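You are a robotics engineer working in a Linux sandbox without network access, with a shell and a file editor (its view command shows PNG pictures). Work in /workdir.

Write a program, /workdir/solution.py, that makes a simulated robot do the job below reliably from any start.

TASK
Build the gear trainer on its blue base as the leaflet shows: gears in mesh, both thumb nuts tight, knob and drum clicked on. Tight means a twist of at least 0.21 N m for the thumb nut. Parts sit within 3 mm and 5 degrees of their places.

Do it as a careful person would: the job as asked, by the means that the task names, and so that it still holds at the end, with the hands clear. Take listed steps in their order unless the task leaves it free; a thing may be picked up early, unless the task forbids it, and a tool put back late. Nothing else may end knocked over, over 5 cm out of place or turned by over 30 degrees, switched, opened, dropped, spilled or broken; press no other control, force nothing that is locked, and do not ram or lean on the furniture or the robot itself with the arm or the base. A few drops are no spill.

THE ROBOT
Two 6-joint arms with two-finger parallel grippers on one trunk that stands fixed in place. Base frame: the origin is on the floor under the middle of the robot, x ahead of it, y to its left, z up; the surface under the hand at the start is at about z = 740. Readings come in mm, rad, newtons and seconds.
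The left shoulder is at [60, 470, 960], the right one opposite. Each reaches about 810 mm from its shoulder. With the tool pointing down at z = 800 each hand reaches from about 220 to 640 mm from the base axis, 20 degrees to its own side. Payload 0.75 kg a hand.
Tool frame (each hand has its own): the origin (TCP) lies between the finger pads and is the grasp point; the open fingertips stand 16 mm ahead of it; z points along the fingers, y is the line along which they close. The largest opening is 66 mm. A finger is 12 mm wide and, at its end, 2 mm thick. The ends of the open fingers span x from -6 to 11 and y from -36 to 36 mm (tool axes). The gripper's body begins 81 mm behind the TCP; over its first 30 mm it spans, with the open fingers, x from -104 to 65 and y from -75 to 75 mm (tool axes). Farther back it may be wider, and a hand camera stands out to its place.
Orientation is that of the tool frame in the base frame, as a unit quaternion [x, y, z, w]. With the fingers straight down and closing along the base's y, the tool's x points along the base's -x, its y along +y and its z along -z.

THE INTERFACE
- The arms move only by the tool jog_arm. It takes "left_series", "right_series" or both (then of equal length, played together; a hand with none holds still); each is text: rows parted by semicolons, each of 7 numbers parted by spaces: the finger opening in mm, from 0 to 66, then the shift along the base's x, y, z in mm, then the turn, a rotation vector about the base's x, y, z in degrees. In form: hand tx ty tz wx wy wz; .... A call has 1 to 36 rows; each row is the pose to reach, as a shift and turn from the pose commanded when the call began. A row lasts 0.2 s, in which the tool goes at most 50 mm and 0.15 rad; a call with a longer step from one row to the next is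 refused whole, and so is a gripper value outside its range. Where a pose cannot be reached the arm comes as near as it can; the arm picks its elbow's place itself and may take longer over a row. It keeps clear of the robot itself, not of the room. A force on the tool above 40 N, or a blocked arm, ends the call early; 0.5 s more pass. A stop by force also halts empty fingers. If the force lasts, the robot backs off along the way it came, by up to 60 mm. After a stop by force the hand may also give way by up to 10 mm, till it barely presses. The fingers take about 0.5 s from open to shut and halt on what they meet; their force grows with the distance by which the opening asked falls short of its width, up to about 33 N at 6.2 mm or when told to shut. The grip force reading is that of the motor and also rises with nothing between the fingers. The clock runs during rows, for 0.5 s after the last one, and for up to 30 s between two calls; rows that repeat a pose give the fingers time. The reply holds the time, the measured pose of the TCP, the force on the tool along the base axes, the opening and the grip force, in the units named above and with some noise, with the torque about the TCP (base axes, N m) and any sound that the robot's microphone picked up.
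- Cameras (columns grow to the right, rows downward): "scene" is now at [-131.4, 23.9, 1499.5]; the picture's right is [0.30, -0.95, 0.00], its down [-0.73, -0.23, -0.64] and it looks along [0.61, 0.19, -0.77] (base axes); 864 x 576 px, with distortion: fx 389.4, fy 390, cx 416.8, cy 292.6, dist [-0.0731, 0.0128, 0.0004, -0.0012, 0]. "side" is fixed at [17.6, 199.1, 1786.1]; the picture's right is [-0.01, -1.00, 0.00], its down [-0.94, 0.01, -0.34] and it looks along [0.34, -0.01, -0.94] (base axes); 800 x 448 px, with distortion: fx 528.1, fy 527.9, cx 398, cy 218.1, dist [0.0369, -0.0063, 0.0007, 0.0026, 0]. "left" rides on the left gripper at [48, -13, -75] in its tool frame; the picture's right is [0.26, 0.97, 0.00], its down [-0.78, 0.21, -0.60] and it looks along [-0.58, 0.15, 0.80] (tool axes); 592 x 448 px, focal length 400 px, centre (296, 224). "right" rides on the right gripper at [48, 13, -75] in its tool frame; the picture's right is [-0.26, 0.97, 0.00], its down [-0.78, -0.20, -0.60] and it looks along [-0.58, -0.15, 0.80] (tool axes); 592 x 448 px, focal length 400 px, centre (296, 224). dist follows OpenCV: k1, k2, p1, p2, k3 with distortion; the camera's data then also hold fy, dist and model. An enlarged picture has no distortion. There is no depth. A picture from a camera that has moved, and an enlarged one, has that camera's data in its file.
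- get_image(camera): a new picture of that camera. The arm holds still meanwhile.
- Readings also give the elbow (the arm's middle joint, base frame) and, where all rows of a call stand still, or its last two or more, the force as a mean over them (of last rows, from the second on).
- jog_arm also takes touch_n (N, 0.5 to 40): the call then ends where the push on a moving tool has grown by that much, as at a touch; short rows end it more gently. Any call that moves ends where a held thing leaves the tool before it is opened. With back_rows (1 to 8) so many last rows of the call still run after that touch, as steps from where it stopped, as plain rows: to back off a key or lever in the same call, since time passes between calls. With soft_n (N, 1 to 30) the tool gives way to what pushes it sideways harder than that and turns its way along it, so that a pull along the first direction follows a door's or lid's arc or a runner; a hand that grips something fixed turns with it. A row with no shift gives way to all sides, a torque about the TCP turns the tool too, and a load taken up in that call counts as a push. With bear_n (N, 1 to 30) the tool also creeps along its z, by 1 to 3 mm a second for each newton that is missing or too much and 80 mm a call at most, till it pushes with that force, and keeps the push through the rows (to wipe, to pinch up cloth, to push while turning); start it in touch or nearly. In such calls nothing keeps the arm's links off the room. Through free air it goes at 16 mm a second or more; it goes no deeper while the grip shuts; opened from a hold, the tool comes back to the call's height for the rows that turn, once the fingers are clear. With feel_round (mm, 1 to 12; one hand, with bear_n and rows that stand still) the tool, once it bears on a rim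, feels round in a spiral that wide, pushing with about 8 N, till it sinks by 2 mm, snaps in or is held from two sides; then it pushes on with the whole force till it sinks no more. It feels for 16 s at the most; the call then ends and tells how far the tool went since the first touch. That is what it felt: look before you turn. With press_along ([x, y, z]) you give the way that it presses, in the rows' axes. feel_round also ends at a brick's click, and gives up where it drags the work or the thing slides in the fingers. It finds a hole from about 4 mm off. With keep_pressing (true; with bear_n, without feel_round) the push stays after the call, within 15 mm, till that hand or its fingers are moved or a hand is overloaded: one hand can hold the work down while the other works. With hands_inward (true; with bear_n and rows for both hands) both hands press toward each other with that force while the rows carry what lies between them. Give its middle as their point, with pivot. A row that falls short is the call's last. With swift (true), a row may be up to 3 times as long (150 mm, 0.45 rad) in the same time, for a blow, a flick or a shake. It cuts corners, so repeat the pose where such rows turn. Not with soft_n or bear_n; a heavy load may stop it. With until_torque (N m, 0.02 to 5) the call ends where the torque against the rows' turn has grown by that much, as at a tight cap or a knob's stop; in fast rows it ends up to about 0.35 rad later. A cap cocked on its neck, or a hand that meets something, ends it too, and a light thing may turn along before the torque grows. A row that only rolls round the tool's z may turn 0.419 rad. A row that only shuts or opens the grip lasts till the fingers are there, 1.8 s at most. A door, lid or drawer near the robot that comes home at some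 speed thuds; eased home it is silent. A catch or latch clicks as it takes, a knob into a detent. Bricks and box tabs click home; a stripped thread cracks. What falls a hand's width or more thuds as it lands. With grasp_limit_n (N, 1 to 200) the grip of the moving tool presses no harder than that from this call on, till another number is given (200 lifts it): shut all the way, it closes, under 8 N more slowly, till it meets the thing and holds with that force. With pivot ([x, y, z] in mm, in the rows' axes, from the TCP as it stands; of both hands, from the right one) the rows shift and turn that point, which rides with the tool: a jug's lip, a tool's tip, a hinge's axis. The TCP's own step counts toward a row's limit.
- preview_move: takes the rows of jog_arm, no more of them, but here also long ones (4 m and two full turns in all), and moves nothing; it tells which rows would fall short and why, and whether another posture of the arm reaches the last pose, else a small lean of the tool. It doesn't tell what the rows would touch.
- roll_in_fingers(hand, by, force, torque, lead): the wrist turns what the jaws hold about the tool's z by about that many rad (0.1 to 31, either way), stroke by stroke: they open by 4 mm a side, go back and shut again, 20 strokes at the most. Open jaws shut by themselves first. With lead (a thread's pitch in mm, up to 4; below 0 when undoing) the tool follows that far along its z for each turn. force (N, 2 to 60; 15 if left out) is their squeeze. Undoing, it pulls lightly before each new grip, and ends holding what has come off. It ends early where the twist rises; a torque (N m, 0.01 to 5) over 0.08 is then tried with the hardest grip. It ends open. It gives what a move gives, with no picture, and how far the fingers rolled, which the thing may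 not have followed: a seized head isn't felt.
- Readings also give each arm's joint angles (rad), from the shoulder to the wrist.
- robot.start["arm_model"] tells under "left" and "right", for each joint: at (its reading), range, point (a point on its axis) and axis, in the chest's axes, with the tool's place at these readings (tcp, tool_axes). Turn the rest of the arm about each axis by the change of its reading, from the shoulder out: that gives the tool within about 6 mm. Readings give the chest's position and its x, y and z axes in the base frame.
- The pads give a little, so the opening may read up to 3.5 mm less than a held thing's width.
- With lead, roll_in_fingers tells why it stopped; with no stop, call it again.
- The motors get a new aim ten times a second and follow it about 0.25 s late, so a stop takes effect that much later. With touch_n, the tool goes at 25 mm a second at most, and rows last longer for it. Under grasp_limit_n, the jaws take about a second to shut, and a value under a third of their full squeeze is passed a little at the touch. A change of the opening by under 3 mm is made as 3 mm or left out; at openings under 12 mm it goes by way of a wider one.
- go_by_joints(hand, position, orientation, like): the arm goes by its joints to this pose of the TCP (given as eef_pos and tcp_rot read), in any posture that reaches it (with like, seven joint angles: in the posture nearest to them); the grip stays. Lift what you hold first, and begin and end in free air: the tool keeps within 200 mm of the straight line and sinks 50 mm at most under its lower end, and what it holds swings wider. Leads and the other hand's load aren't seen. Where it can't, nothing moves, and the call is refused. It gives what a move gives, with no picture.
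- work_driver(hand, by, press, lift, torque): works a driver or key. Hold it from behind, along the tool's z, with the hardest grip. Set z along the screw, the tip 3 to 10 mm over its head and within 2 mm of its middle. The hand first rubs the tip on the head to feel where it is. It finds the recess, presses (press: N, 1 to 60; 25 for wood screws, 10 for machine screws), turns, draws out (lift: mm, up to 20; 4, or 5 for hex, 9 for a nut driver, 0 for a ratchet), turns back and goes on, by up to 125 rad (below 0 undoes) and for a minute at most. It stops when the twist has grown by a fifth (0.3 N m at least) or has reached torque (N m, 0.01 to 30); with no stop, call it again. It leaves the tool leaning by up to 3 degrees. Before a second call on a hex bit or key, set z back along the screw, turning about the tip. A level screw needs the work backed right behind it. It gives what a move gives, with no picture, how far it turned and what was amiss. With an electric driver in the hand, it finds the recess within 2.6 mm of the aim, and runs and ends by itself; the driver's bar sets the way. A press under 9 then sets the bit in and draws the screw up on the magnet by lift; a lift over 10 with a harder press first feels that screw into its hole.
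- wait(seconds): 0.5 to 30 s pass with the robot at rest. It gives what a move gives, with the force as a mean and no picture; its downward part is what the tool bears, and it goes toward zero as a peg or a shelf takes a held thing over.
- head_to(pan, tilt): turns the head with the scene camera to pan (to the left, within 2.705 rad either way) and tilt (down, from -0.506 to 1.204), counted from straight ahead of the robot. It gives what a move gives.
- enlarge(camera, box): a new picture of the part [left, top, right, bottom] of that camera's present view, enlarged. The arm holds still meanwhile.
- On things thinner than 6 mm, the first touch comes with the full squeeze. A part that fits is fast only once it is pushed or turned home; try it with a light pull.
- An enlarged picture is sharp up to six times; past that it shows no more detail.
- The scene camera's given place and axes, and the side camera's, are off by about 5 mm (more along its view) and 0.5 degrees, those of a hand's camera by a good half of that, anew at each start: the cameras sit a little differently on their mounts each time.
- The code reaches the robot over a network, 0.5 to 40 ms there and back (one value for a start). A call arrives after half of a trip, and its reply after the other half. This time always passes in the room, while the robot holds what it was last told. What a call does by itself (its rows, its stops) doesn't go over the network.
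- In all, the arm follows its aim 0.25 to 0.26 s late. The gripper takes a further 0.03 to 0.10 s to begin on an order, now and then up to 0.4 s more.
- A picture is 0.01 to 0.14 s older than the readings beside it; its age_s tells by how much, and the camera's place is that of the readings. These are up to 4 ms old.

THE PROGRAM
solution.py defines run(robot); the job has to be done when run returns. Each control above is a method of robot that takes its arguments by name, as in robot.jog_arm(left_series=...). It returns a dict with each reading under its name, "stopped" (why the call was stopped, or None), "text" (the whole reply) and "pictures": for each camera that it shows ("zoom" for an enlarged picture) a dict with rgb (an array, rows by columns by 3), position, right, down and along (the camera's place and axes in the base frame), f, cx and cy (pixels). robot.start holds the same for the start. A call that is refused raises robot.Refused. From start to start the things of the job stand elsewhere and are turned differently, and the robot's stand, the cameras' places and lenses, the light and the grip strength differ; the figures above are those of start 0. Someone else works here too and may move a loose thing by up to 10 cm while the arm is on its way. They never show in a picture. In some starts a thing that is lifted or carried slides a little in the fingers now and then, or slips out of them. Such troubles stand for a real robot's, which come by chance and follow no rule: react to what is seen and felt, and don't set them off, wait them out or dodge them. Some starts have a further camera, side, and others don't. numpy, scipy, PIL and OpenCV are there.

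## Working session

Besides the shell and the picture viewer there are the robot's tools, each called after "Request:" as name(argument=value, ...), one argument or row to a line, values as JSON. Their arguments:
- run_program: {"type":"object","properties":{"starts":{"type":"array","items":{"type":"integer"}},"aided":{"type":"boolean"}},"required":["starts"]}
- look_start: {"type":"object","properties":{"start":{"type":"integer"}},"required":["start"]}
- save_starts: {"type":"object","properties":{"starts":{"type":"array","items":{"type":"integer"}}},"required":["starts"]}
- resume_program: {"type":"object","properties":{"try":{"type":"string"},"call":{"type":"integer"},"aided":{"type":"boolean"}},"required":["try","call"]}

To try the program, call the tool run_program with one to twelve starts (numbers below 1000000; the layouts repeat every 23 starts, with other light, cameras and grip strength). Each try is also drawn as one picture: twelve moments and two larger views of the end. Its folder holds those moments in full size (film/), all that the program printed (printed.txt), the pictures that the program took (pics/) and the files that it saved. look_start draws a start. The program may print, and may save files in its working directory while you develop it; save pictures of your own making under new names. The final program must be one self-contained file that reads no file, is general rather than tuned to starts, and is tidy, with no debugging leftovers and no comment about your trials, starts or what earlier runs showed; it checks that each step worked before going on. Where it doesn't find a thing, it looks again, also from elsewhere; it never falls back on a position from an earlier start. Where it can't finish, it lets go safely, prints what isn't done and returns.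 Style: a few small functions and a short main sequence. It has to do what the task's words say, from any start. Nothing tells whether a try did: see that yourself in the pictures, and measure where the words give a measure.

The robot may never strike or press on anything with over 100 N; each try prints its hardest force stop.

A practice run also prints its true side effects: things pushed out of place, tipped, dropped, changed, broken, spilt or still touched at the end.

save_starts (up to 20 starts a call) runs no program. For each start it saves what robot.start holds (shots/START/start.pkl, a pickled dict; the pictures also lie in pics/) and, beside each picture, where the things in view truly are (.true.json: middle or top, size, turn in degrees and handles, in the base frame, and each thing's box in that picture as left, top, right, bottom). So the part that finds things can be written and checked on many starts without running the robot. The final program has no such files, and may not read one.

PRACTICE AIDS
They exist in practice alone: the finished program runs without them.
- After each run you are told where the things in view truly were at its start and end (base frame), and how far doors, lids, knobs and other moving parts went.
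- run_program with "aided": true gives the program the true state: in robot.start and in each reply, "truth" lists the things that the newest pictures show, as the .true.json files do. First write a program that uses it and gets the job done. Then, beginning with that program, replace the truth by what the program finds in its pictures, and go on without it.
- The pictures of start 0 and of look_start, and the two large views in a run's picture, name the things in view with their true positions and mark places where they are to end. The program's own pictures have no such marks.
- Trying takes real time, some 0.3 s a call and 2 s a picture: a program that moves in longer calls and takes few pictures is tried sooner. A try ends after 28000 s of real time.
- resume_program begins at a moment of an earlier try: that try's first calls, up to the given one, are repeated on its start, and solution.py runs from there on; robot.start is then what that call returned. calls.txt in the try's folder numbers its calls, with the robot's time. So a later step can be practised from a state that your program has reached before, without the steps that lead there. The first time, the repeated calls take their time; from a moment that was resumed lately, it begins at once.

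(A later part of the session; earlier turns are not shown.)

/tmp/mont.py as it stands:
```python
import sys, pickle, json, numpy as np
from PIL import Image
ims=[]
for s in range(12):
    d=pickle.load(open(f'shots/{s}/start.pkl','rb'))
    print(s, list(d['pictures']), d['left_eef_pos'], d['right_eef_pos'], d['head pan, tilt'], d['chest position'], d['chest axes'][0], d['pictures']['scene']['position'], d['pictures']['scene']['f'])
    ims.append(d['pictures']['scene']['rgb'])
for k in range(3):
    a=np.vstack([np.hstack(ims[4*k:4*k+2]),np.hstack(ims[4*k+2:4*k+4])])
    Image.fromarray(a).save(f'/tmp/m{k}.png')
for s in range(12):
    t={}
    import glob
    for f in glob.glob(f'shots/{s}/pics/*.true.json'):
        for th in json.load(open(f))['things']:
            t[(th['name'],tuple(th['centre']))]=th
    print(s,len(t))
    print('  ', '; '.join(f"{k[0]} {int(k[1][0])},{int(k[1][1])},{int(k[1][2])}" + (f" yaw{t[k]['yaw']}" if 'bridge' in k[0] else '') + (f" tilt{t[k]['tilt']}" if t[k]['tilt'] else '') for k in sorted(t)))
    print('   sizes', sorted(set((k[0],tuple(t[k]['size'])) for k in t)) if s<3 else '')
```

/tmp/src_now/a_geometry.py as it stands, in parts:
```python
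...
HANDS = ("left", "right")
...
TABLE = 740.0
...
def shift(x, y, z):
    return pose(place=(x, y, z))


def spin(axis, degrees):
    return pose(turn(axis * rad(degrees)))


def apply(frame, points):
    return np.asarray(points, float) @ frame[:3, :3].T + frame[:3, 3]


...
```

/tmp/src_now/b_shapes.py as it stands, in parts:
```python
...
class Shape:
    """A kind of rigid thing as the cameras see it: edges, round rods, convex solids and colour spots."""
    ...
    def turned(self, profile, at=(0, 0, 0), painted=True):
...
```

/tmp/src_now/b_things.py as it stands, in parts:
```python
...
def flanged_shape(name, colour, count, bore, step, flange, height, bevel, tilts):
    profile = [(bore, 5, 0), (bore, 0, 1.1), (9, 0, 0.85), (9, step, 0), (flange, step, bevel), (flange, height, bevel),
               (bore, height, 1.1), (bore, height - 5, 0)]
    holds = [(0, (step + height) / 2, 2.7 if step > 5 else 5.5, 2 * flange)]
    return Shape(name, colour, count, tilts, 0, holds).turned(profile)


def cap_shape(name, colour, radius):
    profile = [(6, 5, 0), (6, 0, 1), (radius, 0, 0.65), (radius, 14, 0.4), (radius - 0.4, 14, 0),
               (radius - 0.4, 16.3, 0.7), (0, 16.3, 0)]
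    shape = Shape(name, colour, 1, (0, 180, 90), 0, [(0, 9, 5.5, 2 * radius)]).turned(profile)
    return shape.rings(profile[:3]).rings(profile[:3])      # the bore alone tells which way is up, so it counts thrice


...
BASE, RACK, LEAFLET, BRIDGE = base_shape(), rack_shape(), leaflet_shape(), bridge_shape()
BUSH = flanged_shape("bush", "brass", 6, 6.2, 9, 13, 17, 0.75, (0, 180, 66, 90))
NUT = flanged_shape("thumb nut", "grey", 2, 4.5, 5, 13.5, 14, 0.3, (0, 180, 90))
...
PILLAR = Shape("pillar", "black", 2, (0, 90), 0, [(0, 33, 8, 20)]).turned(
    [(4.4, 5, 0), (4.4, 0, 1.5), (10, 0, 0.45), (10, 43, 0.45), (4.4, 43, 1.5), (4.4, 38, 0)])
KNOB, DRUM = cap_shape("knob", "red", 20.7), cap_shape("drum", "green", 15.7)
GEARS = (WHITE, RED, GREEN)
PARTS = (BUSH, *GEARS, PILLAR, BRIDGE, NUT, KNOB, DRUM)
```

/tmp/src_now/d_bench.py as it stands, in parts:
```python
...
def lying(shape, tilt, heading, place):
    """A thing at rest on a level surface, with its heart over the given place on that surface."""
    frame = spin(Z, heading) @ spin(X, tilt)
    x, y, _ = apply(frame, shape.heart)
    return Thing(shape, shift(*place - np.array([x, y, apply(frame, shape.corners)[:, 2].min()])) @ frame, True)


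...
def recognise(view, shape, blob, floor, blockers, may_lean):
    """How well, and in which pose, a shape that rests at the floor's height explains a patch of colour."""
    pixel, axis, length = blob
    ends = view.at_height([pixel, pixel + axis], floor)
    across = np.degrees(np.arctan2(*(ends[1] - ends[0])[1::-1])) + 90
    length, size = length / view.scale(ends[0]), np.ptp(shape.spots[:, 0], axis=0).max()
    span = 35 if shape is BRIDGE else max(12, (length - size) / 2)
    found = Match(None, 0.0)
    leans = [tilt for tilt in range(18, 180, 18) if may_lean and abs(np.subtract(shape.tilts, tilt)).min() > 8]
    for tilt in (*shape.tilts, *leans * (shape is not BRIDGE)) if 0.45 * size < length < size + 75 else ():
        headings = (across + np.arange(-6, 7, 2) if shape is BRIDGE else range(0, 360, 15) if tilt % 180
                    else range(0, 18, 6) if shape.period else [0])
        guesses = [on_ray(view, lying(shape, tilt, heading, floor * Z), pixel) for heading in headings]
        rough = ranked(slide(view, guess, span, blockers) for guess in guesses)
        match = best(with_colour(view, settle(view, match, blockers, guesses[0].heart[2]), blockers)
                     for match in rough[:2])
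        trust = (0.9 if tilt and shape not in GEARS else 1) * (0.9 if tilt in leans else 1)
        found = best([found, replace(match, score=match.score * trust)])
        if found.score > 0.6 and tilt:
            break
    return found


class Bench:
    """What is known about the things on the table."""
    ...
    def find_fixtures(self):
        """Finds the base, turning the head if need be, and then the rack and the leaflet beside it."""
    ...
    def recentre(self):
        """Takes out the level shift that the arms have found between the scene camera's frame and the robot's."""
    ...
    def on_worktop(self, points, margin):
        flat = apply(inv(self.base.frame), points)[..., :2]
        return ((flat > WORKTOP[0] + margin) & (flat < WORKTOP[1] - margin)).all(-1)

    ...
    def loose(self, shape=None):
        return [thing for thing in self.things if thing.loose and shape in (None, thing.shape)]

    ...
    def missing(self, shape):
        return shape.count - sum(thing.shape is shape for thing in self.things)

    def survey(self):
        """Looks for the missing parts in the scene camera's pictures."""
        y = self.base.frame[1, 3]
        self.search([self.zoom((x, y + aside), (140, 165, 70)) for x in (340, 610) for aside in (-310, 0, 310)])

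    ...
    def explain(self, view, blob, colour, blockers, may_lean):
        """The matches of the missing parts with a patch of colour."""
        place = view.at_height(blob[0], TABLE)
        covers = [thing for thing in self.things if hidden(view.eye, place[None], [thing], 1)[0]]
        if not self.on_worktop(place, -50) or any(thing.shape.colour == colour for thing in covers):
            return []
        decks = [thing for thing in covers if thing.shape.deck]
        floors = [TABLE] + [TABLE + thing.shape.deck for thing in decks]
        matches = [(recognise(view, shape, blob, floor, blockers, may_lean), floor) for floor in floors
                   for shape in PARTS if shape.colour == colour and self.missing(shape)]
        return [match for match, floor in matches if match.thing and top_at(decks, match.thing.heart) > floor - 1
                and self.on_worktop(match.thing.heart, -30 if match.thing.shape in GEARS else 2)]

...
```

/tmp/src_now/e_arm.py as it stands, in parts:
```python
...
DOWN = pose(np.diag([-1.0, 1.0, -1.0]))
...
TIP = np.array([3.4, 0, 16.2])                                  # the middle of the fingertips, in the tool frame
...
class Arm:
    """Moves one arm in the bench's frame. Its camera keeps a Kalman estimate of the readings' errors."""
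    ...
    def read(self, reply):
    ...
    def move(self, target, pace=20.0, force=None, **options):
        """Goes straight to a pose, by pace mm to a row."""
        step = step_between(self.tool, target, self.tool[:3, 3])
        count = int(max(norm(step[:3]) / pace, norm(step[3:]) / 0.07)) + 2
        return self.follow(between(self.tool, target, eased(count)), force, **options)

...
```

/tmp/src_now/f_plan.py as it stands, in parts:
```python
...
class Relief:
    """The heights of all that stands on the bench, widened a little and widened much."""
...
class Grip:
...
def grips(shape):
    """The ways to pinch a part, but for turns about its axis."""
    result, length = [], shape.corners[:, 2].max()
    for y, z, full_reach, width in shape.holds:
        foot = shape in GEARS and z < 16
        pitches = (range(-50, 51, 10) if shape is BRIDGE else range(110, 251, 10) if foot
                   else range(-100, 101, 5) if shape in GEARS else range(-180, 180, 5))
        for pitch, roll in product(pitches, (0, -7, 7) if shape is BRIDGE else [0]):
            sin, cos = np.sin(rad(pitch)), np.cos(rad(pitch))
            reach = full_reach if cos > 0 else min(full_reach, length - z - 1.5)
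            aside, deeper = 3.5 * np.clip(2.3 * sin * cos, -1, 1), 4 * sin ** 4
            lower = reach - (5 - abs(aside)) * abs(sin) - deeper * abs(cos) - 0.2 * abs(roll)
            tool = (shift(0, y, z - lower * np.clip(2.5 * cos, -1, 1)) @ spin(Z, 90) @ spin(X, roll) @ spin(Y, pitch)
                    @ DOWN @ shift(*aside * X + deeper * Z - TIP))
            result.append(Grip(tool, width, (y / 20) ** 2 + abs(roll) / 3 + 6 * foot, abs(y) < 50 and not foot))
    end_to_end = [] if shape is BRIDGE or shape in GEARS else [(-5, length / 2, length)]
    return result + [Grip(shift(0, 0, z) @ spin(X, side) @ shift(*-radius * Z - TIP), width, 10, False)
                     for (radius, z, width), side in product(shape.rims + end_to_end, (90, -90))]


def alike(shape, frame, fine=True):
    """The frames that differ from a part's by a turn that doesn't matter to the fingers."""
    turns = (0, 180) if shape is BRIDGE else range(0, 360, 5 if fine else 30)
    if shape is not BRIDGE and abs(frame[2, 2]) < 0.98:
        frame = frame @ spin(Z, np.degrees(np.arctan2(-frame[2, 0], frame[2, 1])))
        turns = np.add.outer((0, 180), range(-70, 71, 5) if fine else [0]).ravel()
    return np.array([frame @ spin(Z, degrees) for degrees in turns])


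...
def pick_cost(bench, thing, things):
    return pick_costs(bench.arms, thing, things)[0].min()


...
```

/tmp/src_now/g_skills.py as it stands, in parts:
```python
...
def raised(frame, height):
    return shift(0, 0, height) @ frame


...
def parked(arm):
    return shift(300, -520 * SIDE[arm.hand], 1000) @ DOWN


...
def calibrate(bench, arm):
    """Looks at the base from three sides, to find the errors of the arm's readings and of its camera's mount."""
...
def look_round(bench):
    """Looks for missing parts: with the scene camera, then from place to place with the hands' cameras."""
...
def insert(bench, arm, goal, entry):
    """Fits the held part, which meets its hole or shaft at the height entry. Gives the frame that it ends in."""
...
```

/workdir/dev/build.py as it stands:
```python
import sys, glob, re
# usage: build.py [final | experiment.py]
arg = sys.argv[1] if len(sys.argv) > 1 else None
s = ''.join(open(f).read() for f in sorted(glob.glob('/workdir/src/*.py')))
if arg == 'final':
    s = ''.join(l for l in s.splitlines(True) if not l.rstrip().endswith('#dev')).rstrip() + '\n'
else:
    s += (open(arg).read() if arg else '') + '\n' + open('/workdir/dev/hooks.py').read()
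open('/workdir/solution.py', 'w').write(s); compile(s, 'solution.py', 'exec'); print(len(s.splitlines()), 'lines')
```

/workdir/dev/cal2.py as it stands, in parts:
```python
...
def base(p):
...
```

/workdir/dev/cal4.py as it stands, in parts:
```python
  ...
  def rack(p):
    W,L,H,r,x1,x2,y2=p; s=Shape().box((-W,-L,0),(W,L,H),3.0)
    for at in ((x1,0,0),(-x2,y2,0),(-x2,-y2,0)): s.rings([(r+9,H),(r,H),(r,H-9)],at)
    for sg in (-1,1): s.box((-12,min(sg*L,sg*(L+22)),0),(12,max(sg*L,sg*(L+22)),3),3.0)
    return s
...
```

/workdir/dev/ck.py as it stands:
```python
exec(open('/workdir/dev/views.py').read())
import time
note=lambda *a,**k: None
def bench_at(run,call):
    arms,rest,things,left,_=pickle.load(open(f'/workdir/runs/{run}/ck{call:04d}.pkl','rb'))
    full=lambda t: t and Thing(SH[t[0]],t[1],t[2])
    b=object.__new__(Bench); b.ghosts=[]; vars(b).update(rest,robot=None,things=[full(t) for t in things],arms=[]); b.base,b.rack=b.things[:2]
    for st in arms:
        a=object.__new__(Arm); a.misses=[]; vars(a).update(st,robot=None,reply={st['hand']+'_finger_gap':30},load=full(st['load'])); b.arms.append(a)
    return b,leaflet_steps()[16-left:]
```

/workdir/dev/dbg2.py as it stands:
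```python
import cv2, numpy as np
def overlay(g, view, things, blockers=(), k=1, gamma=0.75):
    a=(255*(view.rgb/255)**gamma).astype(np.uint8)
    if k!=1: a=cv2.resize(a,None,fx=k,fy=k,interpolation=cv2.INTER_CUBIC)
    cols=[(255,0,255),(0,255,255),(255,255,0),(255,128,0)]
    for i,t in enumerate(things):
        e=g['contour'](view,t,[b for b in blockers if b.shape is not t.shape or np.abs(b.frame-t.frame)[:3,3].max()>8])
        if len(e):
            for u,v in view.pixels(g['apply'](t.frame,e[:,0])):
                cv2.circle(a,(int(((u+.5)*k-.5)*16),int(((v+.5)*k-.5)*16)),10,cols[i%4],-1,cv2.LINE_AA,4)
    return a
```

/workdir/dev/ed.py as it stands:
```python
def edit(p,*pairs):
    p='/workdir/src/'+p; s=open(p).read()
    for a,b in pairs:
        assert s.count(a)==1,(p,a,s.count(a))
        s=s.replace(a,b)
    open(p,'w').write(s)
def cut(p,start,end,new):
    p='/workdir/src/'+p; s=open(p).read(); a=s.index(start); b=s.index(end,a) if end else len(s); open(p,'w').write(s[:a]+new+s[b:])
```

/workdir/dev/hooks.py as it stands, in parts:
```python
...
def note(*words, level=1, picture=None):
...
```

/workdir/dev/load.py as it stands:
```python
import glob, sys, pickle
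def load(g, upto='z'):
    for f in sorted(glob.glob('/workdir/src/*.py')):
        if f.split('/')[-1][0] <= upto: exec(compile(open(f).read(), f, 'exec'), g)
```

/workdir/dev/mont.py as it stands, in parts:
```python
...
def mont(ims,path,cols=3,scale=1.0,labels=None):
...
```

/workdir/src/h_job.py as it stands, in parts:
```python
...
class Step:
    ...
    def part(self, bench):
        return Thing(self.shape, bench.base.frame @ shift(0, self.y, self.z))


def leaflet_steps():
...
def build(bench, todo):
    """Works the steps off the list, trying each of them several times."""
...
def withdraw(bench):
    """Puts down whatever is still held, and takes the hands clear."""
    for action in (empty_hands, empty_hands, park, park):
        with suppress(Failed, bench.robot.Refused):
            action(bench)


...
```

```bash
cd /workdir && cat dev/mont.py; ls runs/047_start179/film; cat dev/views.py; ls runs/047_start68/pics | grep png | tr '\n' ' '
```

```text
import numpy as np, cv2
def mont(ims,path,cols=3,scale=1.0,labels=None):
    ims=[cv2.resize(np.ascontiguousarray(i),None,fx=scale,fy=scale,interpolation=cv2.INTER_AREA) if scale!=1 else np.ascontiguousarray(i).copy() for i in ims]
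    H=max(i.shape[0] for i in ims); W=max(i.shape[1] for i in ims); rows=(len(ims)+cols-1)//cols
    o=np.zeros((rows*H,cols*W,3),np.uint8)
    for k,i in enumerate(ims):
        if i.ndim==2: i=np.dstack([i]*3)
        if labels: cv2.putText(i,str(labels[k]),(4,16),0,0.5,(255,0,255),1,cv2.LINE_AA)
        o[k//cols*H:k//cols*H+i.shape[0],k%cols*W:k%cols*W+i.shape[1]]=i
    cv2.imwrite(path,o[...,::-1])
00_0s.png
01_62s.png
02_96s.png
03_159s.png
04_200s.png
05_289s.png
06_361s.png
07_520s.png
08_667s.png
09_923s.png
10_1087s.png
11_1212s.png
import sys,glob,json; sys.path.insert(0,'/workdir/dev')
from load import *; load(globals())
from PIL import Image
from dbg2 import overlay; from mont import mont
np.set_printoptions(precision=2,suppress=True,linewidth=200)
SH={s.name:s for s in (*PARTS,BASE,RACK,LEAFLET)}
def recs(p):
    f=open(p,'rb')
    while True:
        try: yield pickle.load(f)
        except EOFError: return
def getview(run,ov):
    """view, thing, blockers of an overlay"""
    r=[r for r in recs(f'/workdir/runs/{run}/views.pkl') if r[0]==ov][0]
    calls=[int(l.split()[0]) for l in open(f'/workdir/runs/{run}/calls.txt') if l.split()[-1] in('get_image','enlarge')]
    pngs=sorted((p for p in glob.glob(f'/workdir/runs/{run}/pics/*.png') if '/000_' not in p),key=lambda p:int(p.split('/')[-1].split('_')[0]))
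    png=pngs[calls.index(r[1])]
    v=View(dict(rgb=np.array(Image.open(png).convert('RGB')),f=r[3],cx=r[4][0],cy=r[4][1]),r[2])
    import re
    gap=66
    for l in open(f'/workdir/runs/{run}/log.txt'):
        m=re.match(r'\s*c(\d+) .*gap (\S+)',l)
        if m and int(m[1])<=r[1]: gap=float(m[2])
    mk=lambda n,f: Thing(fingers_shape(gap) if n=='fingers' else SH[n],f)
    return v,mk(*r[5][0]),[mk(*b) for b in r[6]]
def crop(v,t,half=60,k=4,over=None):
    u,w=v.pixels(t.heart).astype(int); a=overlay(globals(),v,[t] if over else [],[],k)
    a=np.pad(a,((half*k,)*2,(half*k,)*2,(0,0))); return a[w*k:(w+2*half)*k,u*k:(u+2*half)*k]
000_left.png 000_right.png 000_scene.png 000_side.png 004_scene.png 005_zoom.png 006_zoom.png 007_zoom.png 008_zoom.png 009_zoom.png 010_zoom.png 011_zoom.png 012_zoom.png 013_zoom.png 014_left.png 019_left.png 023_left.png 027_left.png 031_right.png 035_right.png 038_right.png 042_right.png 049_left.png 052_left.png 061_left.png 064_left.png 074_left.png 078_left.png 080_left.png 090_left.png 092_left.png 101_left.png 104_left.png 106_left.png 114_left.png 116_left.png 124_left.png 127_left.png 129_left.png 138_zoom.png 139_zoom.png 140_zoom.png 141_zoom.png 142_zoom.png 143_zoom.png 148_left.png 150_left.png 159_left.png 163_zoom.png 164_zoom.png 165_zoom.png 166_zoom.png 167_zoom.png 168_zoom.png 172_left.png 174_left.png 181_left.png 183_left.png 191_left.png 195_left.png 197_left.png 204_left.png 206_left.png 214_left.png 216_left.png 218_left.png 225_left.png 227_left.png 237_left.png 243_right.png 245_right.png 253_right.png 255_right.png 266_left.png 268_left.png 274_left.png 276_left.png 295_left.png 301_right.png 303_right.png 308_right.png 310_right.png 326_right.png 329_right.png 331_right.png 339_right.png 341_right.png 352_right.png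 358_left.png 360_left.png 367_left.png 369_left.png 377_left.png 381_left.png 383_left.png 389_left.png 391_left.png 405_left.png 410_right.png 412_right.png 414_right.png 417_right.png 419_right.png 421_right.png 423_right.png 425_right.png 427_right.png 429_right.png 431_right.png 
```

```bash
cd /workdir && cat > dev/pm.py <<'E'
import sys,cv2,glob; sys.path.insert(0,'/workdir/dev'); from mont import mont
# pm.py RUN n n n ... -> /tmp/a.png  (raw pictures)
d=glob.glob(f'/workdir/runs/{sys.argv[1]}*')[0]; ns=sys.argv[2:]
ims=[cv2.imread(glob.glob(f'{d}/pics/{int(n):03d}_*.png')[0])[...,::-1] for n in ns]
ims=[cv2.resize(i,None,fx=min(1,592/i.shape[1]),fy=min(1,592/i.shape[1]),interpolation=cv2.INTER_AREA) for i in ims]
mont(ims,'/tmp/a.png',min(3,len(ns)) if len(ns)!=4 else 2,1.0 if len(ns)<=4 else 0.8,ns)
E
python dev/pm.py 047_start179 130 133 204 215 222 253; cp /tmp/a.png /tmp/b.png; python dev/pm.py 047_start68 114 116 124 127 129 148 150 159 172
```

```text
(no output)
```

View /tmp/b.png

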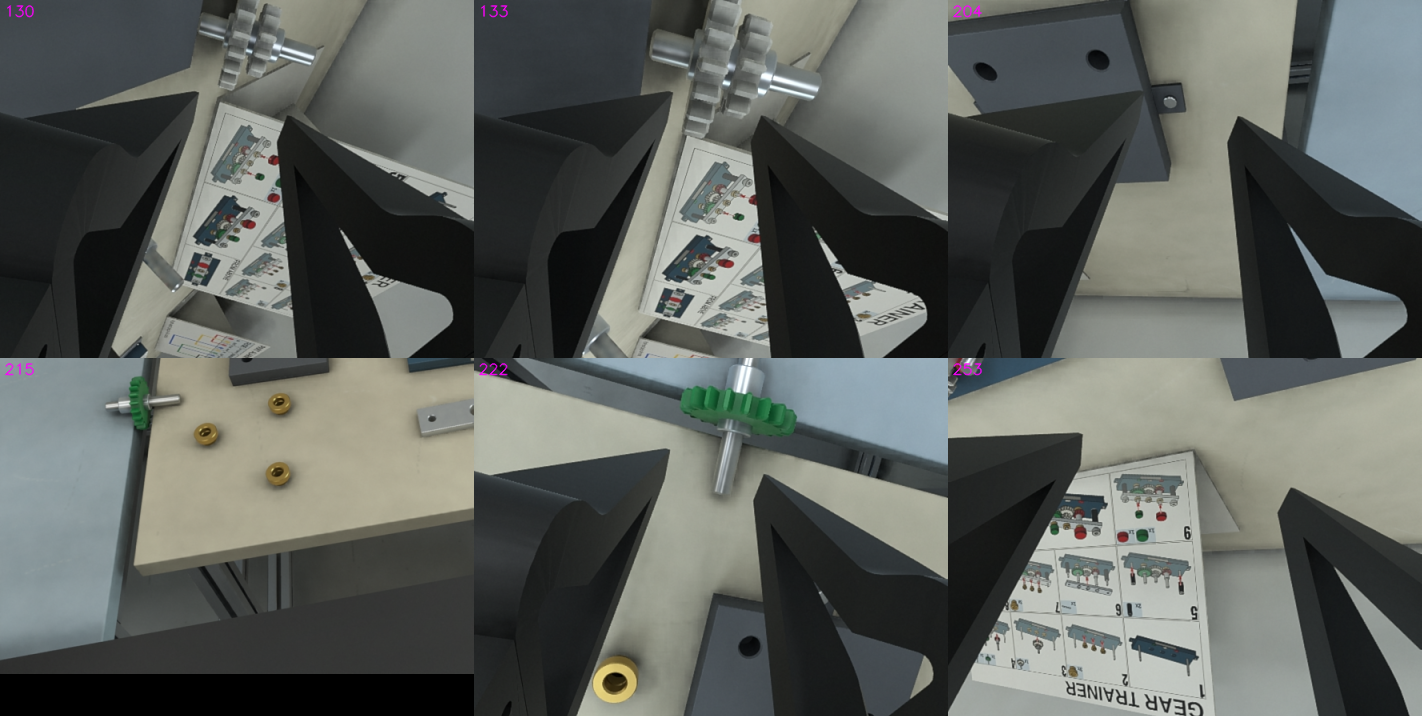

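View /tmp/a.png

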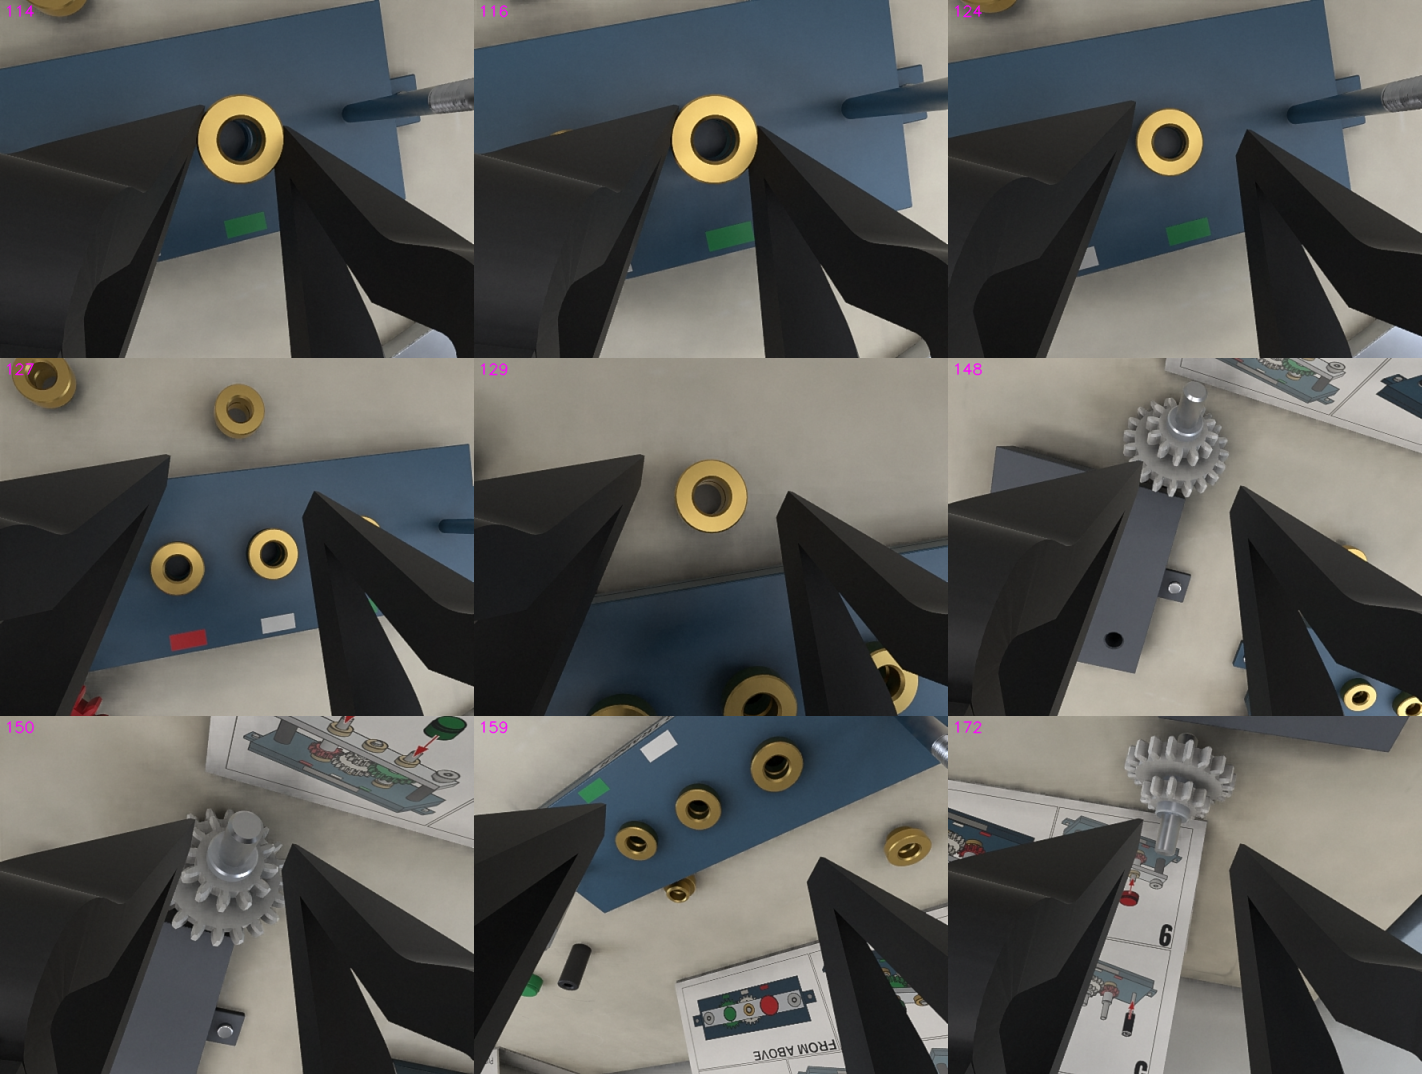

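```bash
cd /workdir && cat dev/load.py; ls runs | grep 046; ls runs/046_start45/ck* | head -3; nproc; free -g | head -2; python - <<'E'
exec(open('/workdir/dev/ck.py').read())
import glob
for r in sorted(glob.glob('runs/046_*')):
    c=sorted(glob.glob(r+'/ck*.pkl'))[0]
    b,todo=bench_at(r.split('/')[1],int(c[-8:-4]))
    print(r,b.base.frame[:3,3],apply(inv(b.base.frame),b.rack.frame[:3,3]),apply(inv(b.base.frame),b.things[2].frame[:3,3]))
E
```

```text
import glob, sys, pickle
def load(g, upto='z'):
    for f in sorted(glob.glob('/workdir/src/*.py')):
        if f.split('/')[-1][0] <= upto: exec(compile(open(f).read(), f, 'exec'), g)
046_start133
046_start156
046_start45
046_start49
046_start51
046_start52
046_start54
046_start56
046_start57
046_start58
046_start61
046_start84
runs/046_start45/ck0033.pkl
runs/046_start45/ck0064.pkl
runs/046_start45/ck0084.pkl
2
               total        used        free      shared  buff/cache   available
Mem:               3           0           3           0           0           3
runs/046_start133 [ 557.16 -136.96  740.  ] [ 45.16 284.82  -0.43] [188.84 -48.05   1.25]
runs/046_start156 [ 557.8 -136.9  740. ] [ 45.47 284.73  -0.57] [188.13 -48.25   1.79]
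runs/046_start45 [490.04   7.31 740.  ] [ 44.84 284.99  -0.07] [191.53  49.25   1.67]
runs/046_start49 [449.07  58.81 740.  ] [ 45.37 285.19  -0.35] [240.14  56.71   2.1 ]
runs/046_start51 [498.65  12.37 740.  ] [ 45.47 285.05  -0.42] [198.71 -37.99   2.25]
runs/046_start52 [444.04  61.93 740.  ] [ 45.35 285.07  -0.17] [222.29 101.94   2.23]
runs/046_start54 [443.89  56.77 740.  ] [ 45.54 285.38  -0.42] [219.8   23.98   2.14]
runs/046_start56 [ 450.6  -234.56  740.  ] [ 45.   284.83  -0.12] [227.44 -49.75   1.19]
runs/046_start57 [ 496.34 -188.6   740.  ] [ 45.06 284.63  -0.43] [205.77   6.43   1.24]
runs/046_start58 [494.24  12.28 740.  ] [ 45.06 284.98  -0.12] [239.46  -3.75   2.57]
runs/046_start61 [400.14 -95.68 740.  ] [ 45.25 284.97  -0.29] [215.87 111.95   1.8 ]
runs/046_start84 [400.7  -93.96 740.  ] [ 45.17 284.84  -0.2 ] [215.62 112.1    2.4 ]
```

```bash
cd /workdir && cat > exp/against.py <<'E'
exec(open('/workdir/dev/ck.py').read())
import glob,sys
def first(r):
    c=sorted(glob.glob(f'/workdir/runs/{r}/ck*.pkl'))[0]
    b,todo=bench_at(r,int(c[-8:-4])); b.things=b.things[:3]; b.recentre(); return b,todo
ways=[(BUSH,0,13),(BUSH,180,13),(BUSH,66,13),(NUT,0,13.5),(NUT,180,13.5),(KNOB,0,21),(KNOB,180,21),(DRUM,0,16),(DRUM,180,16),(PILLAR,90,22)]
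for r in ['046_start133','046_start58','046_start49','046_start56','046_start61']:
    b,todo=first(r); print(r,b.base.frame[:3,3].round())
    for shape,tilt,rad_ in ways:
        row=''
        for x,y in [(1,-100),(1,-50),(1,0),(1,50),(1,100),(-1,-100),(-1,0),(-1,100)]:
            t=lying(shape,tilt,0 if shape is not PILLAR else 0,apply(b.base.frame,(x*(45+(rad_ if shape is not PILLAR else 10)+0.3),y,0)))
            c=pick_cost(b,t,b.things+[t]); row+=f'{c:6.1f}'
        print(f'  {shape.name:10s}{tilt:4d}',row,flush=True)
E
time python exp/against.py
```

```text
046_start133 [ 557. -137.  740.]
  bush         0    1.1   0.7   1.3  19.7   inf   0.0   0.0   0.8
  bush       180    2.9   6.1   inf   inf   inf   0.0   0.1   0.8
  bush        66    inf   inf   inf   inf   inf   3.8   3.6   3.6
  thumb nut    0    2.2   0.8   4.1   inf   inf   0.0   0.0   0.7
  thumb nut  180    2.9   6.6   inf   inf   inf   0.0   0.0   0.7
  knob         0    1.2   0.8   1.6   inf   inf   0.0   0.0   0.4
  knob       180    1.6   0.8   1.6   inf   inf   0.0   0.0   0.4
  drum         0    1.9   0.8   1.7   inf   inf   0.0   0.0   0.6
  drum       180    2.3   4.8   1.7   inf   inf   0.0   0.0   0.6
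  pillar      90    inf   inf   inf   inf   inf   5.3   5.7   6.0
046_start58 [494.  12. 740.]
  bush         0    1.1  25.9  16.8   2.4   0.9   0.1   0.5   0.0
  bush       180    inf   inf   inf   inf   inf   0.1   0.5   0.1
  bush        66    inf   inf   inf   inf   inf   3.6   3.6   3.6
  thumb nut    0   14.4   inf   inf   inf  26.5   0.1   0.5   0.1
  thumb nut  180    inf   inf   inf   inf  27.6   0.1   0.5   0.1
  knob         0   22.4   inf   inf   inf   3.1   0.0   0.3   0.0
  knob       180    inf   inf   inf   inf   3.6   0.0   0.3   0.0
  drum         0   17.3   inf   inf   inf   2.0   0.1   0.4   0.0
  drum       180   22.7   inf   inf   inf   2.2   0.1   0.4   0.0
  pillar      90    inf   inf   inf   inf   inf   5.4   5.6   5.2
046_start49 [449.  59. 740.]
  bush         0    1.1   2.3   0.6   0.1   0.2   0.1   0.1   0.1
  bush       180    inf   inf   inf   0.2   0.7   0.1   0.1   0.1
  bush        66    inf   inf   inf   inf   inf   3.6   3.6   3.6
  thumb nut    0   21.0   inf   0.7   0.2   0.6   0.1   0.1   0.1
  thumb nut  180    inf   inf   1.7   0.2   0.7   0.1   0.1   0.1
  knob         0   24.9  11.9   0.7   0.2   0.4   0.0   0.1   0.0
  knob       180    inf   inf   0.7   0.2   0.4   0.0   0.1   0.0
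  drum         0   21.8   inf   0.7   0.2   0.6   0.1   0.1   0.1
  drum       180    inf   inf   0.8   0.2   0.6   0.1   0.1   0.1
  pillar      90    inf   inf   inf   9.0   5.7   5.4   5.5   5.4
046_start56 [ 451. -235.  740.]
  bush         0    0.0   0.0   0.0   0.0   0.4   0.0   0.0   0.0
  bush       180    0.2   0.0   0.0   0.0   1.0   0.0   0.0   0.1
  bush        66    3.7   3.7   3.7   3.9   4.5   6.0   4.5   3.7
  thumb nut    0    0.1   0.0   0.0   0.0   0.8   0.0   0.0   0.1
  thumb nut  180    0.2   0.0   0.0   0.0   1.1   0.0   0.0   0.1
  knob         0    0.0   0.0   0.0   0.0   0.6   0.0   0.0   0.0
  knob       180    0.0   0.0   0.0   0.0   0.6   0.0   0.0   0.0
  drum         0    0.1   0.0   0.0   0.0   0.6   0.0   0.0   0.0
  drum       180    0.1   0.0   0.0   0.0   0.6   0.0   0.0   0.0
  pillar      90    5.1   5.0   5.0   5.0   6.5   7.8   5.9   5.4
046_start61 [400. -96. 740.]
  bush         0    0.0   0.0   0.1   0.2   0.9   0.0   0.1   0.1
  bush       180    0.2   0.1   0.1   0.3  22.1   0.1   0.1   0.1
  bush        66    3.6   3.7   3.9   5.9   inf   4.0   3.6   3.6
  thumb nut    0    0.1   0.1   0.1   0.3   1.9   0.1   0.1   0.1
  thumb nut  180    0.2   0.1   0.1   0.3  23.4   0.1   0.1   0.1
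  knob         0    0.0   0.0   0.1   0.2   2.0   0.0   0.1   0.1
  knob       180    0.0   0.0   0.1   0.2   3.2   0.0   0.1   0.1
  drum         0    0.1   0.0   0.1   0.2   1.7   0.1   0.1   0.1
  drum       180    0.1   0.0   0.1   0.2   2.8   0.1   0.1   0.1
  pillar      90    5.1   5.1   5.2   5.9   inf   6.2   5.5   5.4
real	1m5.785s
user	1m3.688s
sys	0m2.244s
```

```bash
cd /workdir && cat > exp/against2.py <<'E'
exec(open('/workdir/dev/ck.py').read())
import glob,sys
def first(r):
    c=sorted(glob.glob(f'/workdir/runs/{r}/ck*.pkl'))[0]
    b,todo=bench_at(r,int(c[-8:-4])); b.things=b.things[:3]; b.recentre(); return b,todo
ROLLS=eval(sys.argv[1]); DIL=int(sys.argv[2])
_g=grips
@cache
def grips(shape):
    res=list(_g(shape)); length=shape.corners[:,2].max()
    for (z,sign) in ((length,1),(0,-1)):
        width=2*[r for f,r,h in shape.rods if (f[2]<0.1 if sign<0 else f[2]+h>length-3)][0]
        for pitch,roll in product(range(-50,51,5),ROLLS):
            sin=np.sin(rad(pitch))
            tool=shift(0,0,z)@spin(X,90-90*sign)@shift(0,0,-4.5+5*abs(sin)*0.6)@spin(Z,90)@spin(X,roll)@spin(Y,pitch)@DOWN@shift(*-TIP)
            res.append(Grip(tool,width,16,False))
    res+=[Grip(shift(0,0,length/2)@spin(X,side)@shift(*-4*Z-TIP),length,20,False) for side in (90,-90)]
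    return res
_i=Relief.__init__
def init(self,things):
    global disc
    d=disc; disc=lambda w:d(DIL if w==7 else w); _i(self,things); disc=d
Relief.__init__=init
ways=[(BUSH,0,13),(BUSH,180,13),(BUSH,66,13),(NUT,0,13.5),(NUT,180,13.5),(KNOB,0,21),(DRUM,180,16),(PILLAR,90,22)]
for r in ['046_start133','046_start58','046_start49']:
    b,todo=first(r); print(r,b.base.frame[:3,3].round())
    for shape,tilt,rad_ in ways:
        row=''
        for x,y in [(1,-100),(1,-50),(1,0),(1,50),(1,100)]:
            t=lying(shape,tilt,0 if shape is not PILLAR else 0,apply(b.base.frame,(x*(45+(rad_ if shape is not PILLAR else 10)+0.3),y,0)))
            c=pick_cost(b,t,b.things+[t]); row+=f'{c:6.1f}'
        print(f'  {shape.name:10s}{tilt:4d}',row,flush=True)
E
(python exp/against2.py "[0]" 7 > /tmp/1.txt &  python exp/against2.py "[0,-8,8]" 7 > /tmp/2.txt; wait;  python exp/against2.py "[0,-8,8]" 3 > /tmp/3.txt); paste /tmp/1.txt /tmp/2.txt /tmp/3.txt
```

```text
046_start133 [ 557. -137.  740.]	046_start133 [ 557. -137.  740.]	046_start133 [ 557. -137.  740.]
  bush         0    1.1   0.7   1.3  19.7   inf	  bush         0    1.1   0.7   1.3  10.5   inf	  bush         0    0.9   0.6   1.3   3.1   inf
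  bush       180    2.9   6.1   9.3  14.0   inf	  bush       180    2.9   6.1   9.3  10.3   inf	  bush       180    2.2   6.1   4.2  10.0   inf
  bush        66    inf   inf   inf   inf   inf	  bush        66   14.2   inf   inf   inf   inf	  bush        66   14.2  27.7   inf   inf   inf
  thumb nut    0    2.2   0.8   4.1   inf   inf	  thumb nut    0    2.2   0.8   4.1  32.7   inf	  thumb nut    0    1.8   0.7   1.7  10.7   inf
  thumb nut  180    2.9   6.6  10.3   inf   inf	  thumb nut  180    2.9   6.6   9.4  32.7   inf	  thumb nut  180    2.2   3.6   1.7  10.3   inf
  knob         0    1.2   0.8   1.6  10.6   inf	  knob         0    1.2   0.8   1.6  10.1   inf	  knob         0    1.2   0.8   1.6  10.1   inf
  drum       180    2.3   4.8   1.7  13.6   inf	  drum       180    2.3   4.8   1.7  10.3   inf	  drum       180    1.9   4.8   1.6  10.3   inf
  pillar      90   12.1  11.4   inf   inf   inf	  pillar      90   12.1  11.4   inf   inf   inf	  pillar      90   11.9   7.8  15.4   inf   inf
046_start58 [494.  12. 740.]	046_start58 [494.  12. 740.]	046_start58 [494.  12. 740.]
  bush         0    1.1  13.9  16.8   2.4   0.9	  bush         0    1.1  13.9  14.4   2.4   0.9	  bush         0    1.1   6.7   6.6   1.9   0.9
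  bush       180    9.1  13.0   inf  10.0   8.9	  bush       180    9.1  13.0  11.4  10.0   8.9	  bush       180    9.0  12.6  11.4   9.6   8.9
  bush        66   16.7   inf   inf  19.2  14.0	  bush        66   12.3  23.3   inf  19.2  14.0	  bush        66   12.3  23.3  23.9  16.3  14.0
  thumb nut    0   14.4   inf   inf  17.9   9.5	  thumb nut    0    9.8   inf   inf  17.9   9.5	  thumb nut    0    9.1  28.3  19.5  13.0   1.6
  thumb nut  180   13.2   inf   inf  17.9   9.5	  thumb nut  180    9.8   inf   inf  17.9   9.5	  thumb nut  180    9.1  25.3  16.5  10.0   1.6
  knob         0    9.1  24.5  15.0  10.5   3.1	  knob         0    9.1  19.6  10.3  10.5   3.1	  knob         0    9.1  19.4  10.3  10.5   3.1
  drum       180    9.1  34.0  24.6  10.5   2.2	  drum       180    9.1  19.6  12.3  10.3   2.2	  drum       180    9.1  15.3  10.6   9.9   2.2
  pillar      90    inf   inf   inf   inf  20.0	  pillar      90    inf   inf   inf   inf  20.0	  pillar      90   11.3   inf   inf   inf  10.9
046_start49 [449.  59. 740.]	046_start49 [449.  59. 740.]	046_start49 [449.  59. 740.]
  bush         0    1.1   2.3   0.6   0.1   0.2	  bush         0    1.1   2.3   0.6   0.1   0.2	  bush         0    1.1   1.5   0.5   0.1   0.2
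  bush       180    9.1  11.7   8.6   0.2   0.7	  bush       180    9.1   9.5   8.6   0.2   0.7	  bush       180    9.1   9.4   0.7   0.2   0.6
  bush        66   13.5  14.3  14.0  14.7  14.0	  bush        66   12.0  14.3  14.0  14.7  14.0	  bush        66   12.0  14.1  14.0  14.7  14.0
  thumb nut    0   18.5   inf   0.7   0.2   0.6	  thumb nut    0    9.9   9.6   0.7   0.2   0.6	  thumb nut    0    9.2   9.5   0.6   0.1   0.6
  thumb nut  180   15.5   inf   1.7   0.2   0.7	  thumb nut  180    9.5   9.6   1.7   0.2   0.7	  thumb nut  180    9.2   9.5   0.7   0.2   0.6
  knob         0    9.1   9.8   0.7   0.2   0.4	  knob         0    9.1   9.6   0.7   0.2   0.4	  knob         0    9.1   8.9   0.6   0.2   0.4
  drum       180    9.1  12.6   0.8   0.2   0.6	  drum       180    9.1   9.5   0.8   0.2   0.6	  drum       180    9.1   9.4   0.7   0.1   0.5
  pillar      90    inf   inf  13.0   9.0   5.7	  pillar      90    inf   inf  13.0   9.0   5.7	  pillar      90   11.4   inf  10.6   5.2   5.7
```

```bash
cd /workdir && python - <<'E'
exec(open('dev/ed.py').read())
edit('d_bench.py',
("""    leans = [tilt for tilt in range(18, 180, 18) if may_lean and abs(np.subtract(shape.tilts, tilt)).min() > 8]
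    for tilt in (*shape.tilts, *leans * (shape is not BRIDGE)) if 0.45 * size < length < size + 75 else ():
""","""    leans = [tilt for tilt in range(18, 180, 18) if may_lean and abs(np.subtract(shape.tilts, tilt)).min() > 8]
    tilts = (90, 72, 108) if floor < TABLE else (*shape.tilts, *leans * (shape is not BRIDGE))
    for tilt in tilts if 0.45 * size < length < size + 75 else ():
"""),
("""        matches = [(recognise(view, shape, blob, floor, blockers, may_lean), floor) for floor in floors
                   for shape in PARTS if shape.colour == colour and self.missing(shape)]
""","""        shapes = [shape for shape in PARTS if shape.colour == colour and self.missing(shape)]
        ways = list(product(shapes, floors))
        if not self.on_worktop(place, 20):      # a gear may lie on its hub, with its wheel in the gap beside the table
            ways += [(shape, TABLE + 9 - shape.corners[:, 0].max()) for shape in shapes if shape in GEARS]
        matches = [(recognise(view, shape, blob, floor, blockers, may_lean), floor) for shape, floor in ways]
"""))
edit('b_things.py',
("""    holds = [(0, (step + height) / 2, 2.7 if step > 5 else 5.5, 2 * flange)]
""","""    holds = [(0, (step + height) / 2, 2.7 if step > 5 else 5.5, 2 * flange), (0, height - 2, 3.5, 2 * flange),
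             (0, 2, min(step - 2.5, 3.5), 18)]
"""),
("""    shape = Shape(name, colour, 1, (0, 180, 90), 0, [(0, 9, 5.5, 2 * radius)]).turned(profile)
""","""    holds = [(0, z, reach, 2 * radius) for z, reach in ((9, 5.5), (14.3, 4.5), (2, 4.5))]
    shape = Shape(name, colour, 1, (0, 180, 90), 0, holds).turned(profile)
"""))
edit('f_plan.py',
("""        foot = shape in GEARS and z < 16
        pitches = (range(-50, 51, 10) if shape is BRIDGE else range(110, 251, 10) if foot
                   else range(-100, 101, 5) if shape in GEARS else range(-180, 180, 5))
        for pitch, roll in product(pitches, (0, -7, 7) if shape is BRIDGE else [0]):
""","""        foot = z < (16 if shape in GEARS else 3)
        shallow = min(z, length - z) < 3                # a makeshift for a part that lies against something
        pitches = (range(110, 251, 10) if foot else range(-50, 51, 10) if shallow or shape is BRIDGE
                   else range(-100, 101, 5) if shape in GEARS else range(-180, 180, 5))
        for pitch, roll in product(pitches, (0, -7, 7) if shallow or shape is BRIDGE else [0]):
"""),
("""            result.append(Grip(tool, width, (y / 20) ** 2 + abs(roll) / 3 + 6 * foot, abs(y) < 50 and not foot))
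    end_to_end = [] if shape is BRIDGE or shape in GEARS else [(-5, length / 2, length)]
    return result + [Grip(shift(0, 0, z) @ spin(X, side) @ shift(*-radius * Z - TIP), width, 10, False)
""","""            cost = (y / 20) ** 2 + abs(roll) / 3 + (16 if shallow else 6 * foot)
            result.append(Grip(tool, width, cost, abs(y) < 50 and not (foot or shallow)))
    end_to_end = [] if shape is BRIDGE or shape in GEARS else [(radius, length / 2, length) for radius in (-5, 3)]
    return result + [Grip(shift(0, 0, z) @ spin(X, side) @ shift(*-radius * Z - TIP), width, 10 + 8 * (radius == 3), False)
"""))
E
sed -i "s/for r in \['046_start133','046_start58','046_start49','046_start56','046_start61'\]/for r in ['046_start133','046_start58','046_start49']/" exp/against.py; time python exp/against.py
```

```text
046_start133 [ 557. -137.  740.]
  bush         0    1.1   0.7   1.3  10.6   inf   0.0   0.0   0.8
  bush       180    2.9   6.1   9.3  10.1   inf   0.0   0.1   0.8
  bush        66    inf   inf   inf   inf   inf   3.8   3.6   3.6
  thumb nut    0    2.2   0.8   4.1  11.5   inf   0.0   0.0   0.7
  thumb nut  180    2.9   6.6   9.4  11.1   inf   0.0   0.0   0.7
  knob         0    1.2   0.8   1.6  11.3   inf   0.0   0.0   0.4
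  knob       180    1.6   0.8   1.6  11.3   inf   0.0   0.0   0.4
  drum         0    1.9   0.8   1.7  11.2   inf   0.0   0.0   0.6
  drum       180    2.3   4.8   1.7  11.2   inf   0.0   0.0   0.6
  pillar      90   11.1  10.5   inf   inf   inf   5.3   5.7   6.0
046_start58 [494.  12. 740.]
  bush         0    1.1  18.9  11.8   2.4   0.9   0.1   0.5   0.0
  bush       180    9.1  15.9  11.8   9.6   8.9   0.1   0.5   0.1
  bush        66    inf   inf   inf  18.5  13.0   3.6   3.6   3.6
  thumb nut    0    9.1   inf  15.2  13.9   8.9   0.1   0.5   0.1
  thumb nut  180    9.1   inf  11.7  11.0   8.9   0.1   0.5   0.1
  knob         0    9.2  13.3  11.7  10.9   3.1   0.0   0.3   0.0
  knob       180    9.2  13.3  11.7  10.9   3.6   0.0   0.3   0.0
  drum         0    9.1  22.4  11.8  10.2   2.0   0.1   0.4   0.0
  drum       180    9.1  22.4  11.8  10.2   2.2   0.1   0.4   0.0
  pillar      90    inf   inf   inf   inf  19.4   5.4   5.6   5.2
046_start49 [449.  59. 740.]
  bush         0    1.1   2.3   0.6   0.1   0.2   0.1   0.1   0.1
  bush       180    9.1   9.5   8.8   0.2   0.7   0.1   0.1   0.1
  bush        66    inf  13.3  13.0  13.2  13.0   3.6   3.6   3.6
  thumb nut    0    9.2  10.7   0.7   0.2   0.6   0.1   0.1   0.1
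  thumb nut  180    9.2  10.6   1.7   0.2   0.7   0.1   0.1   0.1
  knob         0    9.2  10.0   0.7   0.2   0.4   0.0   0.1   0.0
  knob       180    9.2  10.0   0.7   0.2   0.4   0.0   0.1   0.0
  drum         0    9.1  10.7   0.7   0.2   0.6   0.1   0.1   0.1
  drum       180    9.1  10.7   0.8   0.2   0.6   0.1   0.1   0.1
  pillar      90    inf   inf  10.0   9.0   5.7   5.4   5.5   5.4
real	1m4.673s
user	1m3.043s
sys	0m1.584s
```

```bash
cd /workdir && python - <<'E'
exec(open('dev/ed.py').read())
cut('f_plan.py',"    end_to_end = [] if","\n\ndef alike","""    end_to_end = [] if shape is BRIDGE or shape in GEARS else [(radius, length / 2, length) for radius in (-5, 3)]
    for (radius, z, width), side in product(shape.rims + end_to_end, (90, -90)):
        tool = shift(0, 0, z) @ spin(X, side) @ shift(*-radius * Z - TIP)
        result.append(Grip(tool, width, 18 if 0 < radius < 6 else 10, False))
    return result
""")
E
sed -n 96,126p src/f_plan.py
cat > exp/midway.py <<'E'

def run(robot):
    bench, steps = Bench(robot, [Arm(robot, hand) for hand in HANDS]), leaflet_steps()
    for arm in bench.arms:
        arm.move(raised(arm.tool, 60), 20); arm.move(parked(arm), 28)
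    bench.find_fixtures()
    bench.done, todo = steps[:DONE], steps[DONE:STOP]
    for step in bench.done:
        step.fitted = step.part(bench); bench.things.append(step.fitted)
    bench.survey()
    for arm in bench.arms:
        calibrate(bench, arm)
    bench.recentre()
    if any(map(bench.missing, PARTS)):
        look_round(bench)
    for t in bench.loose(): note('THING', t.shape.name, t.heart, t.tilt)
    try: build(bench, todo)
    except Failed as e: print('GAVE UP', e)
    withdraw(bench)
E
grep -n "enlarge" runs/047_start68/calls.txt | sed -n '10,12p'; grep -n "enlarge" runs/047_start179/calls.txt | sed -n '10,12p'
(echo "DONE, STOP = 3, 12"; cat exp/midway.py) > /tmp/m.py; python dev/build.py /tmp/m.py
```

```text
@cache
def grips(shape):
    """The ways to pinch a part, but for turns about its axis."""
    result, length = [], shape.corners[:, 2].max()
    for y, z, full_reach, width in shape.holds:
        foot = z < (16 if shape in GEARS else 3)
        shallow = min(z, length - z) < 3                # a makeshift for a part that lies against something
        pitches = (range(110, 251, 10) if foot else range(-50, 51, 10) if shallow or shape is BRIDGE
                   else range(-100, 101, 5) if shape in GEARS else range(-180, 180, 5))
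        for pitch, roll in product(pitches, (0, -7, 7) if shallow or shape is BRIDGE else [0]):
            sin, cos = np.sin(rad(pitch)), np.cos(rad(pitch))
            reach = full_reach if cos > 0 else min(full_reach, length - z - 1.5)
            aside, deeper = 3.5 * np.clip(2.3 * sin * cos, -1, 1), 4 * sin ** 4
            lower = reach - (5 - abs(aside)) * abs(sin) - deeper * abs(cos) - 0.2 * abs(roll)
            tool = (shift(0, y, z - lower * np.clip(2.5 * cos, -1, 1)) @ spin(Z, 90) @ spin(X, roll) @ spin(Y, pitch)
                    @ DOWN @ shift(*aside * X + deeper * Z - TIP))
            cost = (y / 20) ** 2 + abs(roll) / 3 + (16 if shallow else 6 * foot)
            result.append(Grip(tool, width, cost, abs(y) < 50 and not (foot or shallow)))
    end_to_end = [] if shape is BRIDGE or shape in GEARS else [(radius, length / 2, length) for radius in (-5, 3)]
    for (radius, z, width), side in product(shape.rims + end_to_end, (90, -90)):
        tool = shift(0, 0, z) @ spin(X, side) @ shift(*-radius * Z - TIP)
        result.append(Grip(tool, width, 18 if 0 < radius < 6 else 10, False))
    return result


def alike(shape, frame, fine=True):
    """The frames that differ from a part's by a turn that doesn't matter to the fingers."""
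    turns = (0, 180) if shape is BRIDGE else range(0, 360, 5 if fine else 30)
    if shape is not BRIDGE and abs(frame[2, 2]) < 0.98:
115:115 255.0 s enlarge
116:116 255.0 s enlarge
117:117 255.0 s enlarge
182:182 416.6 s enlarge
183:183 416.7 s enlarge
184:184 416.7 s enlarge
2073 lines
```

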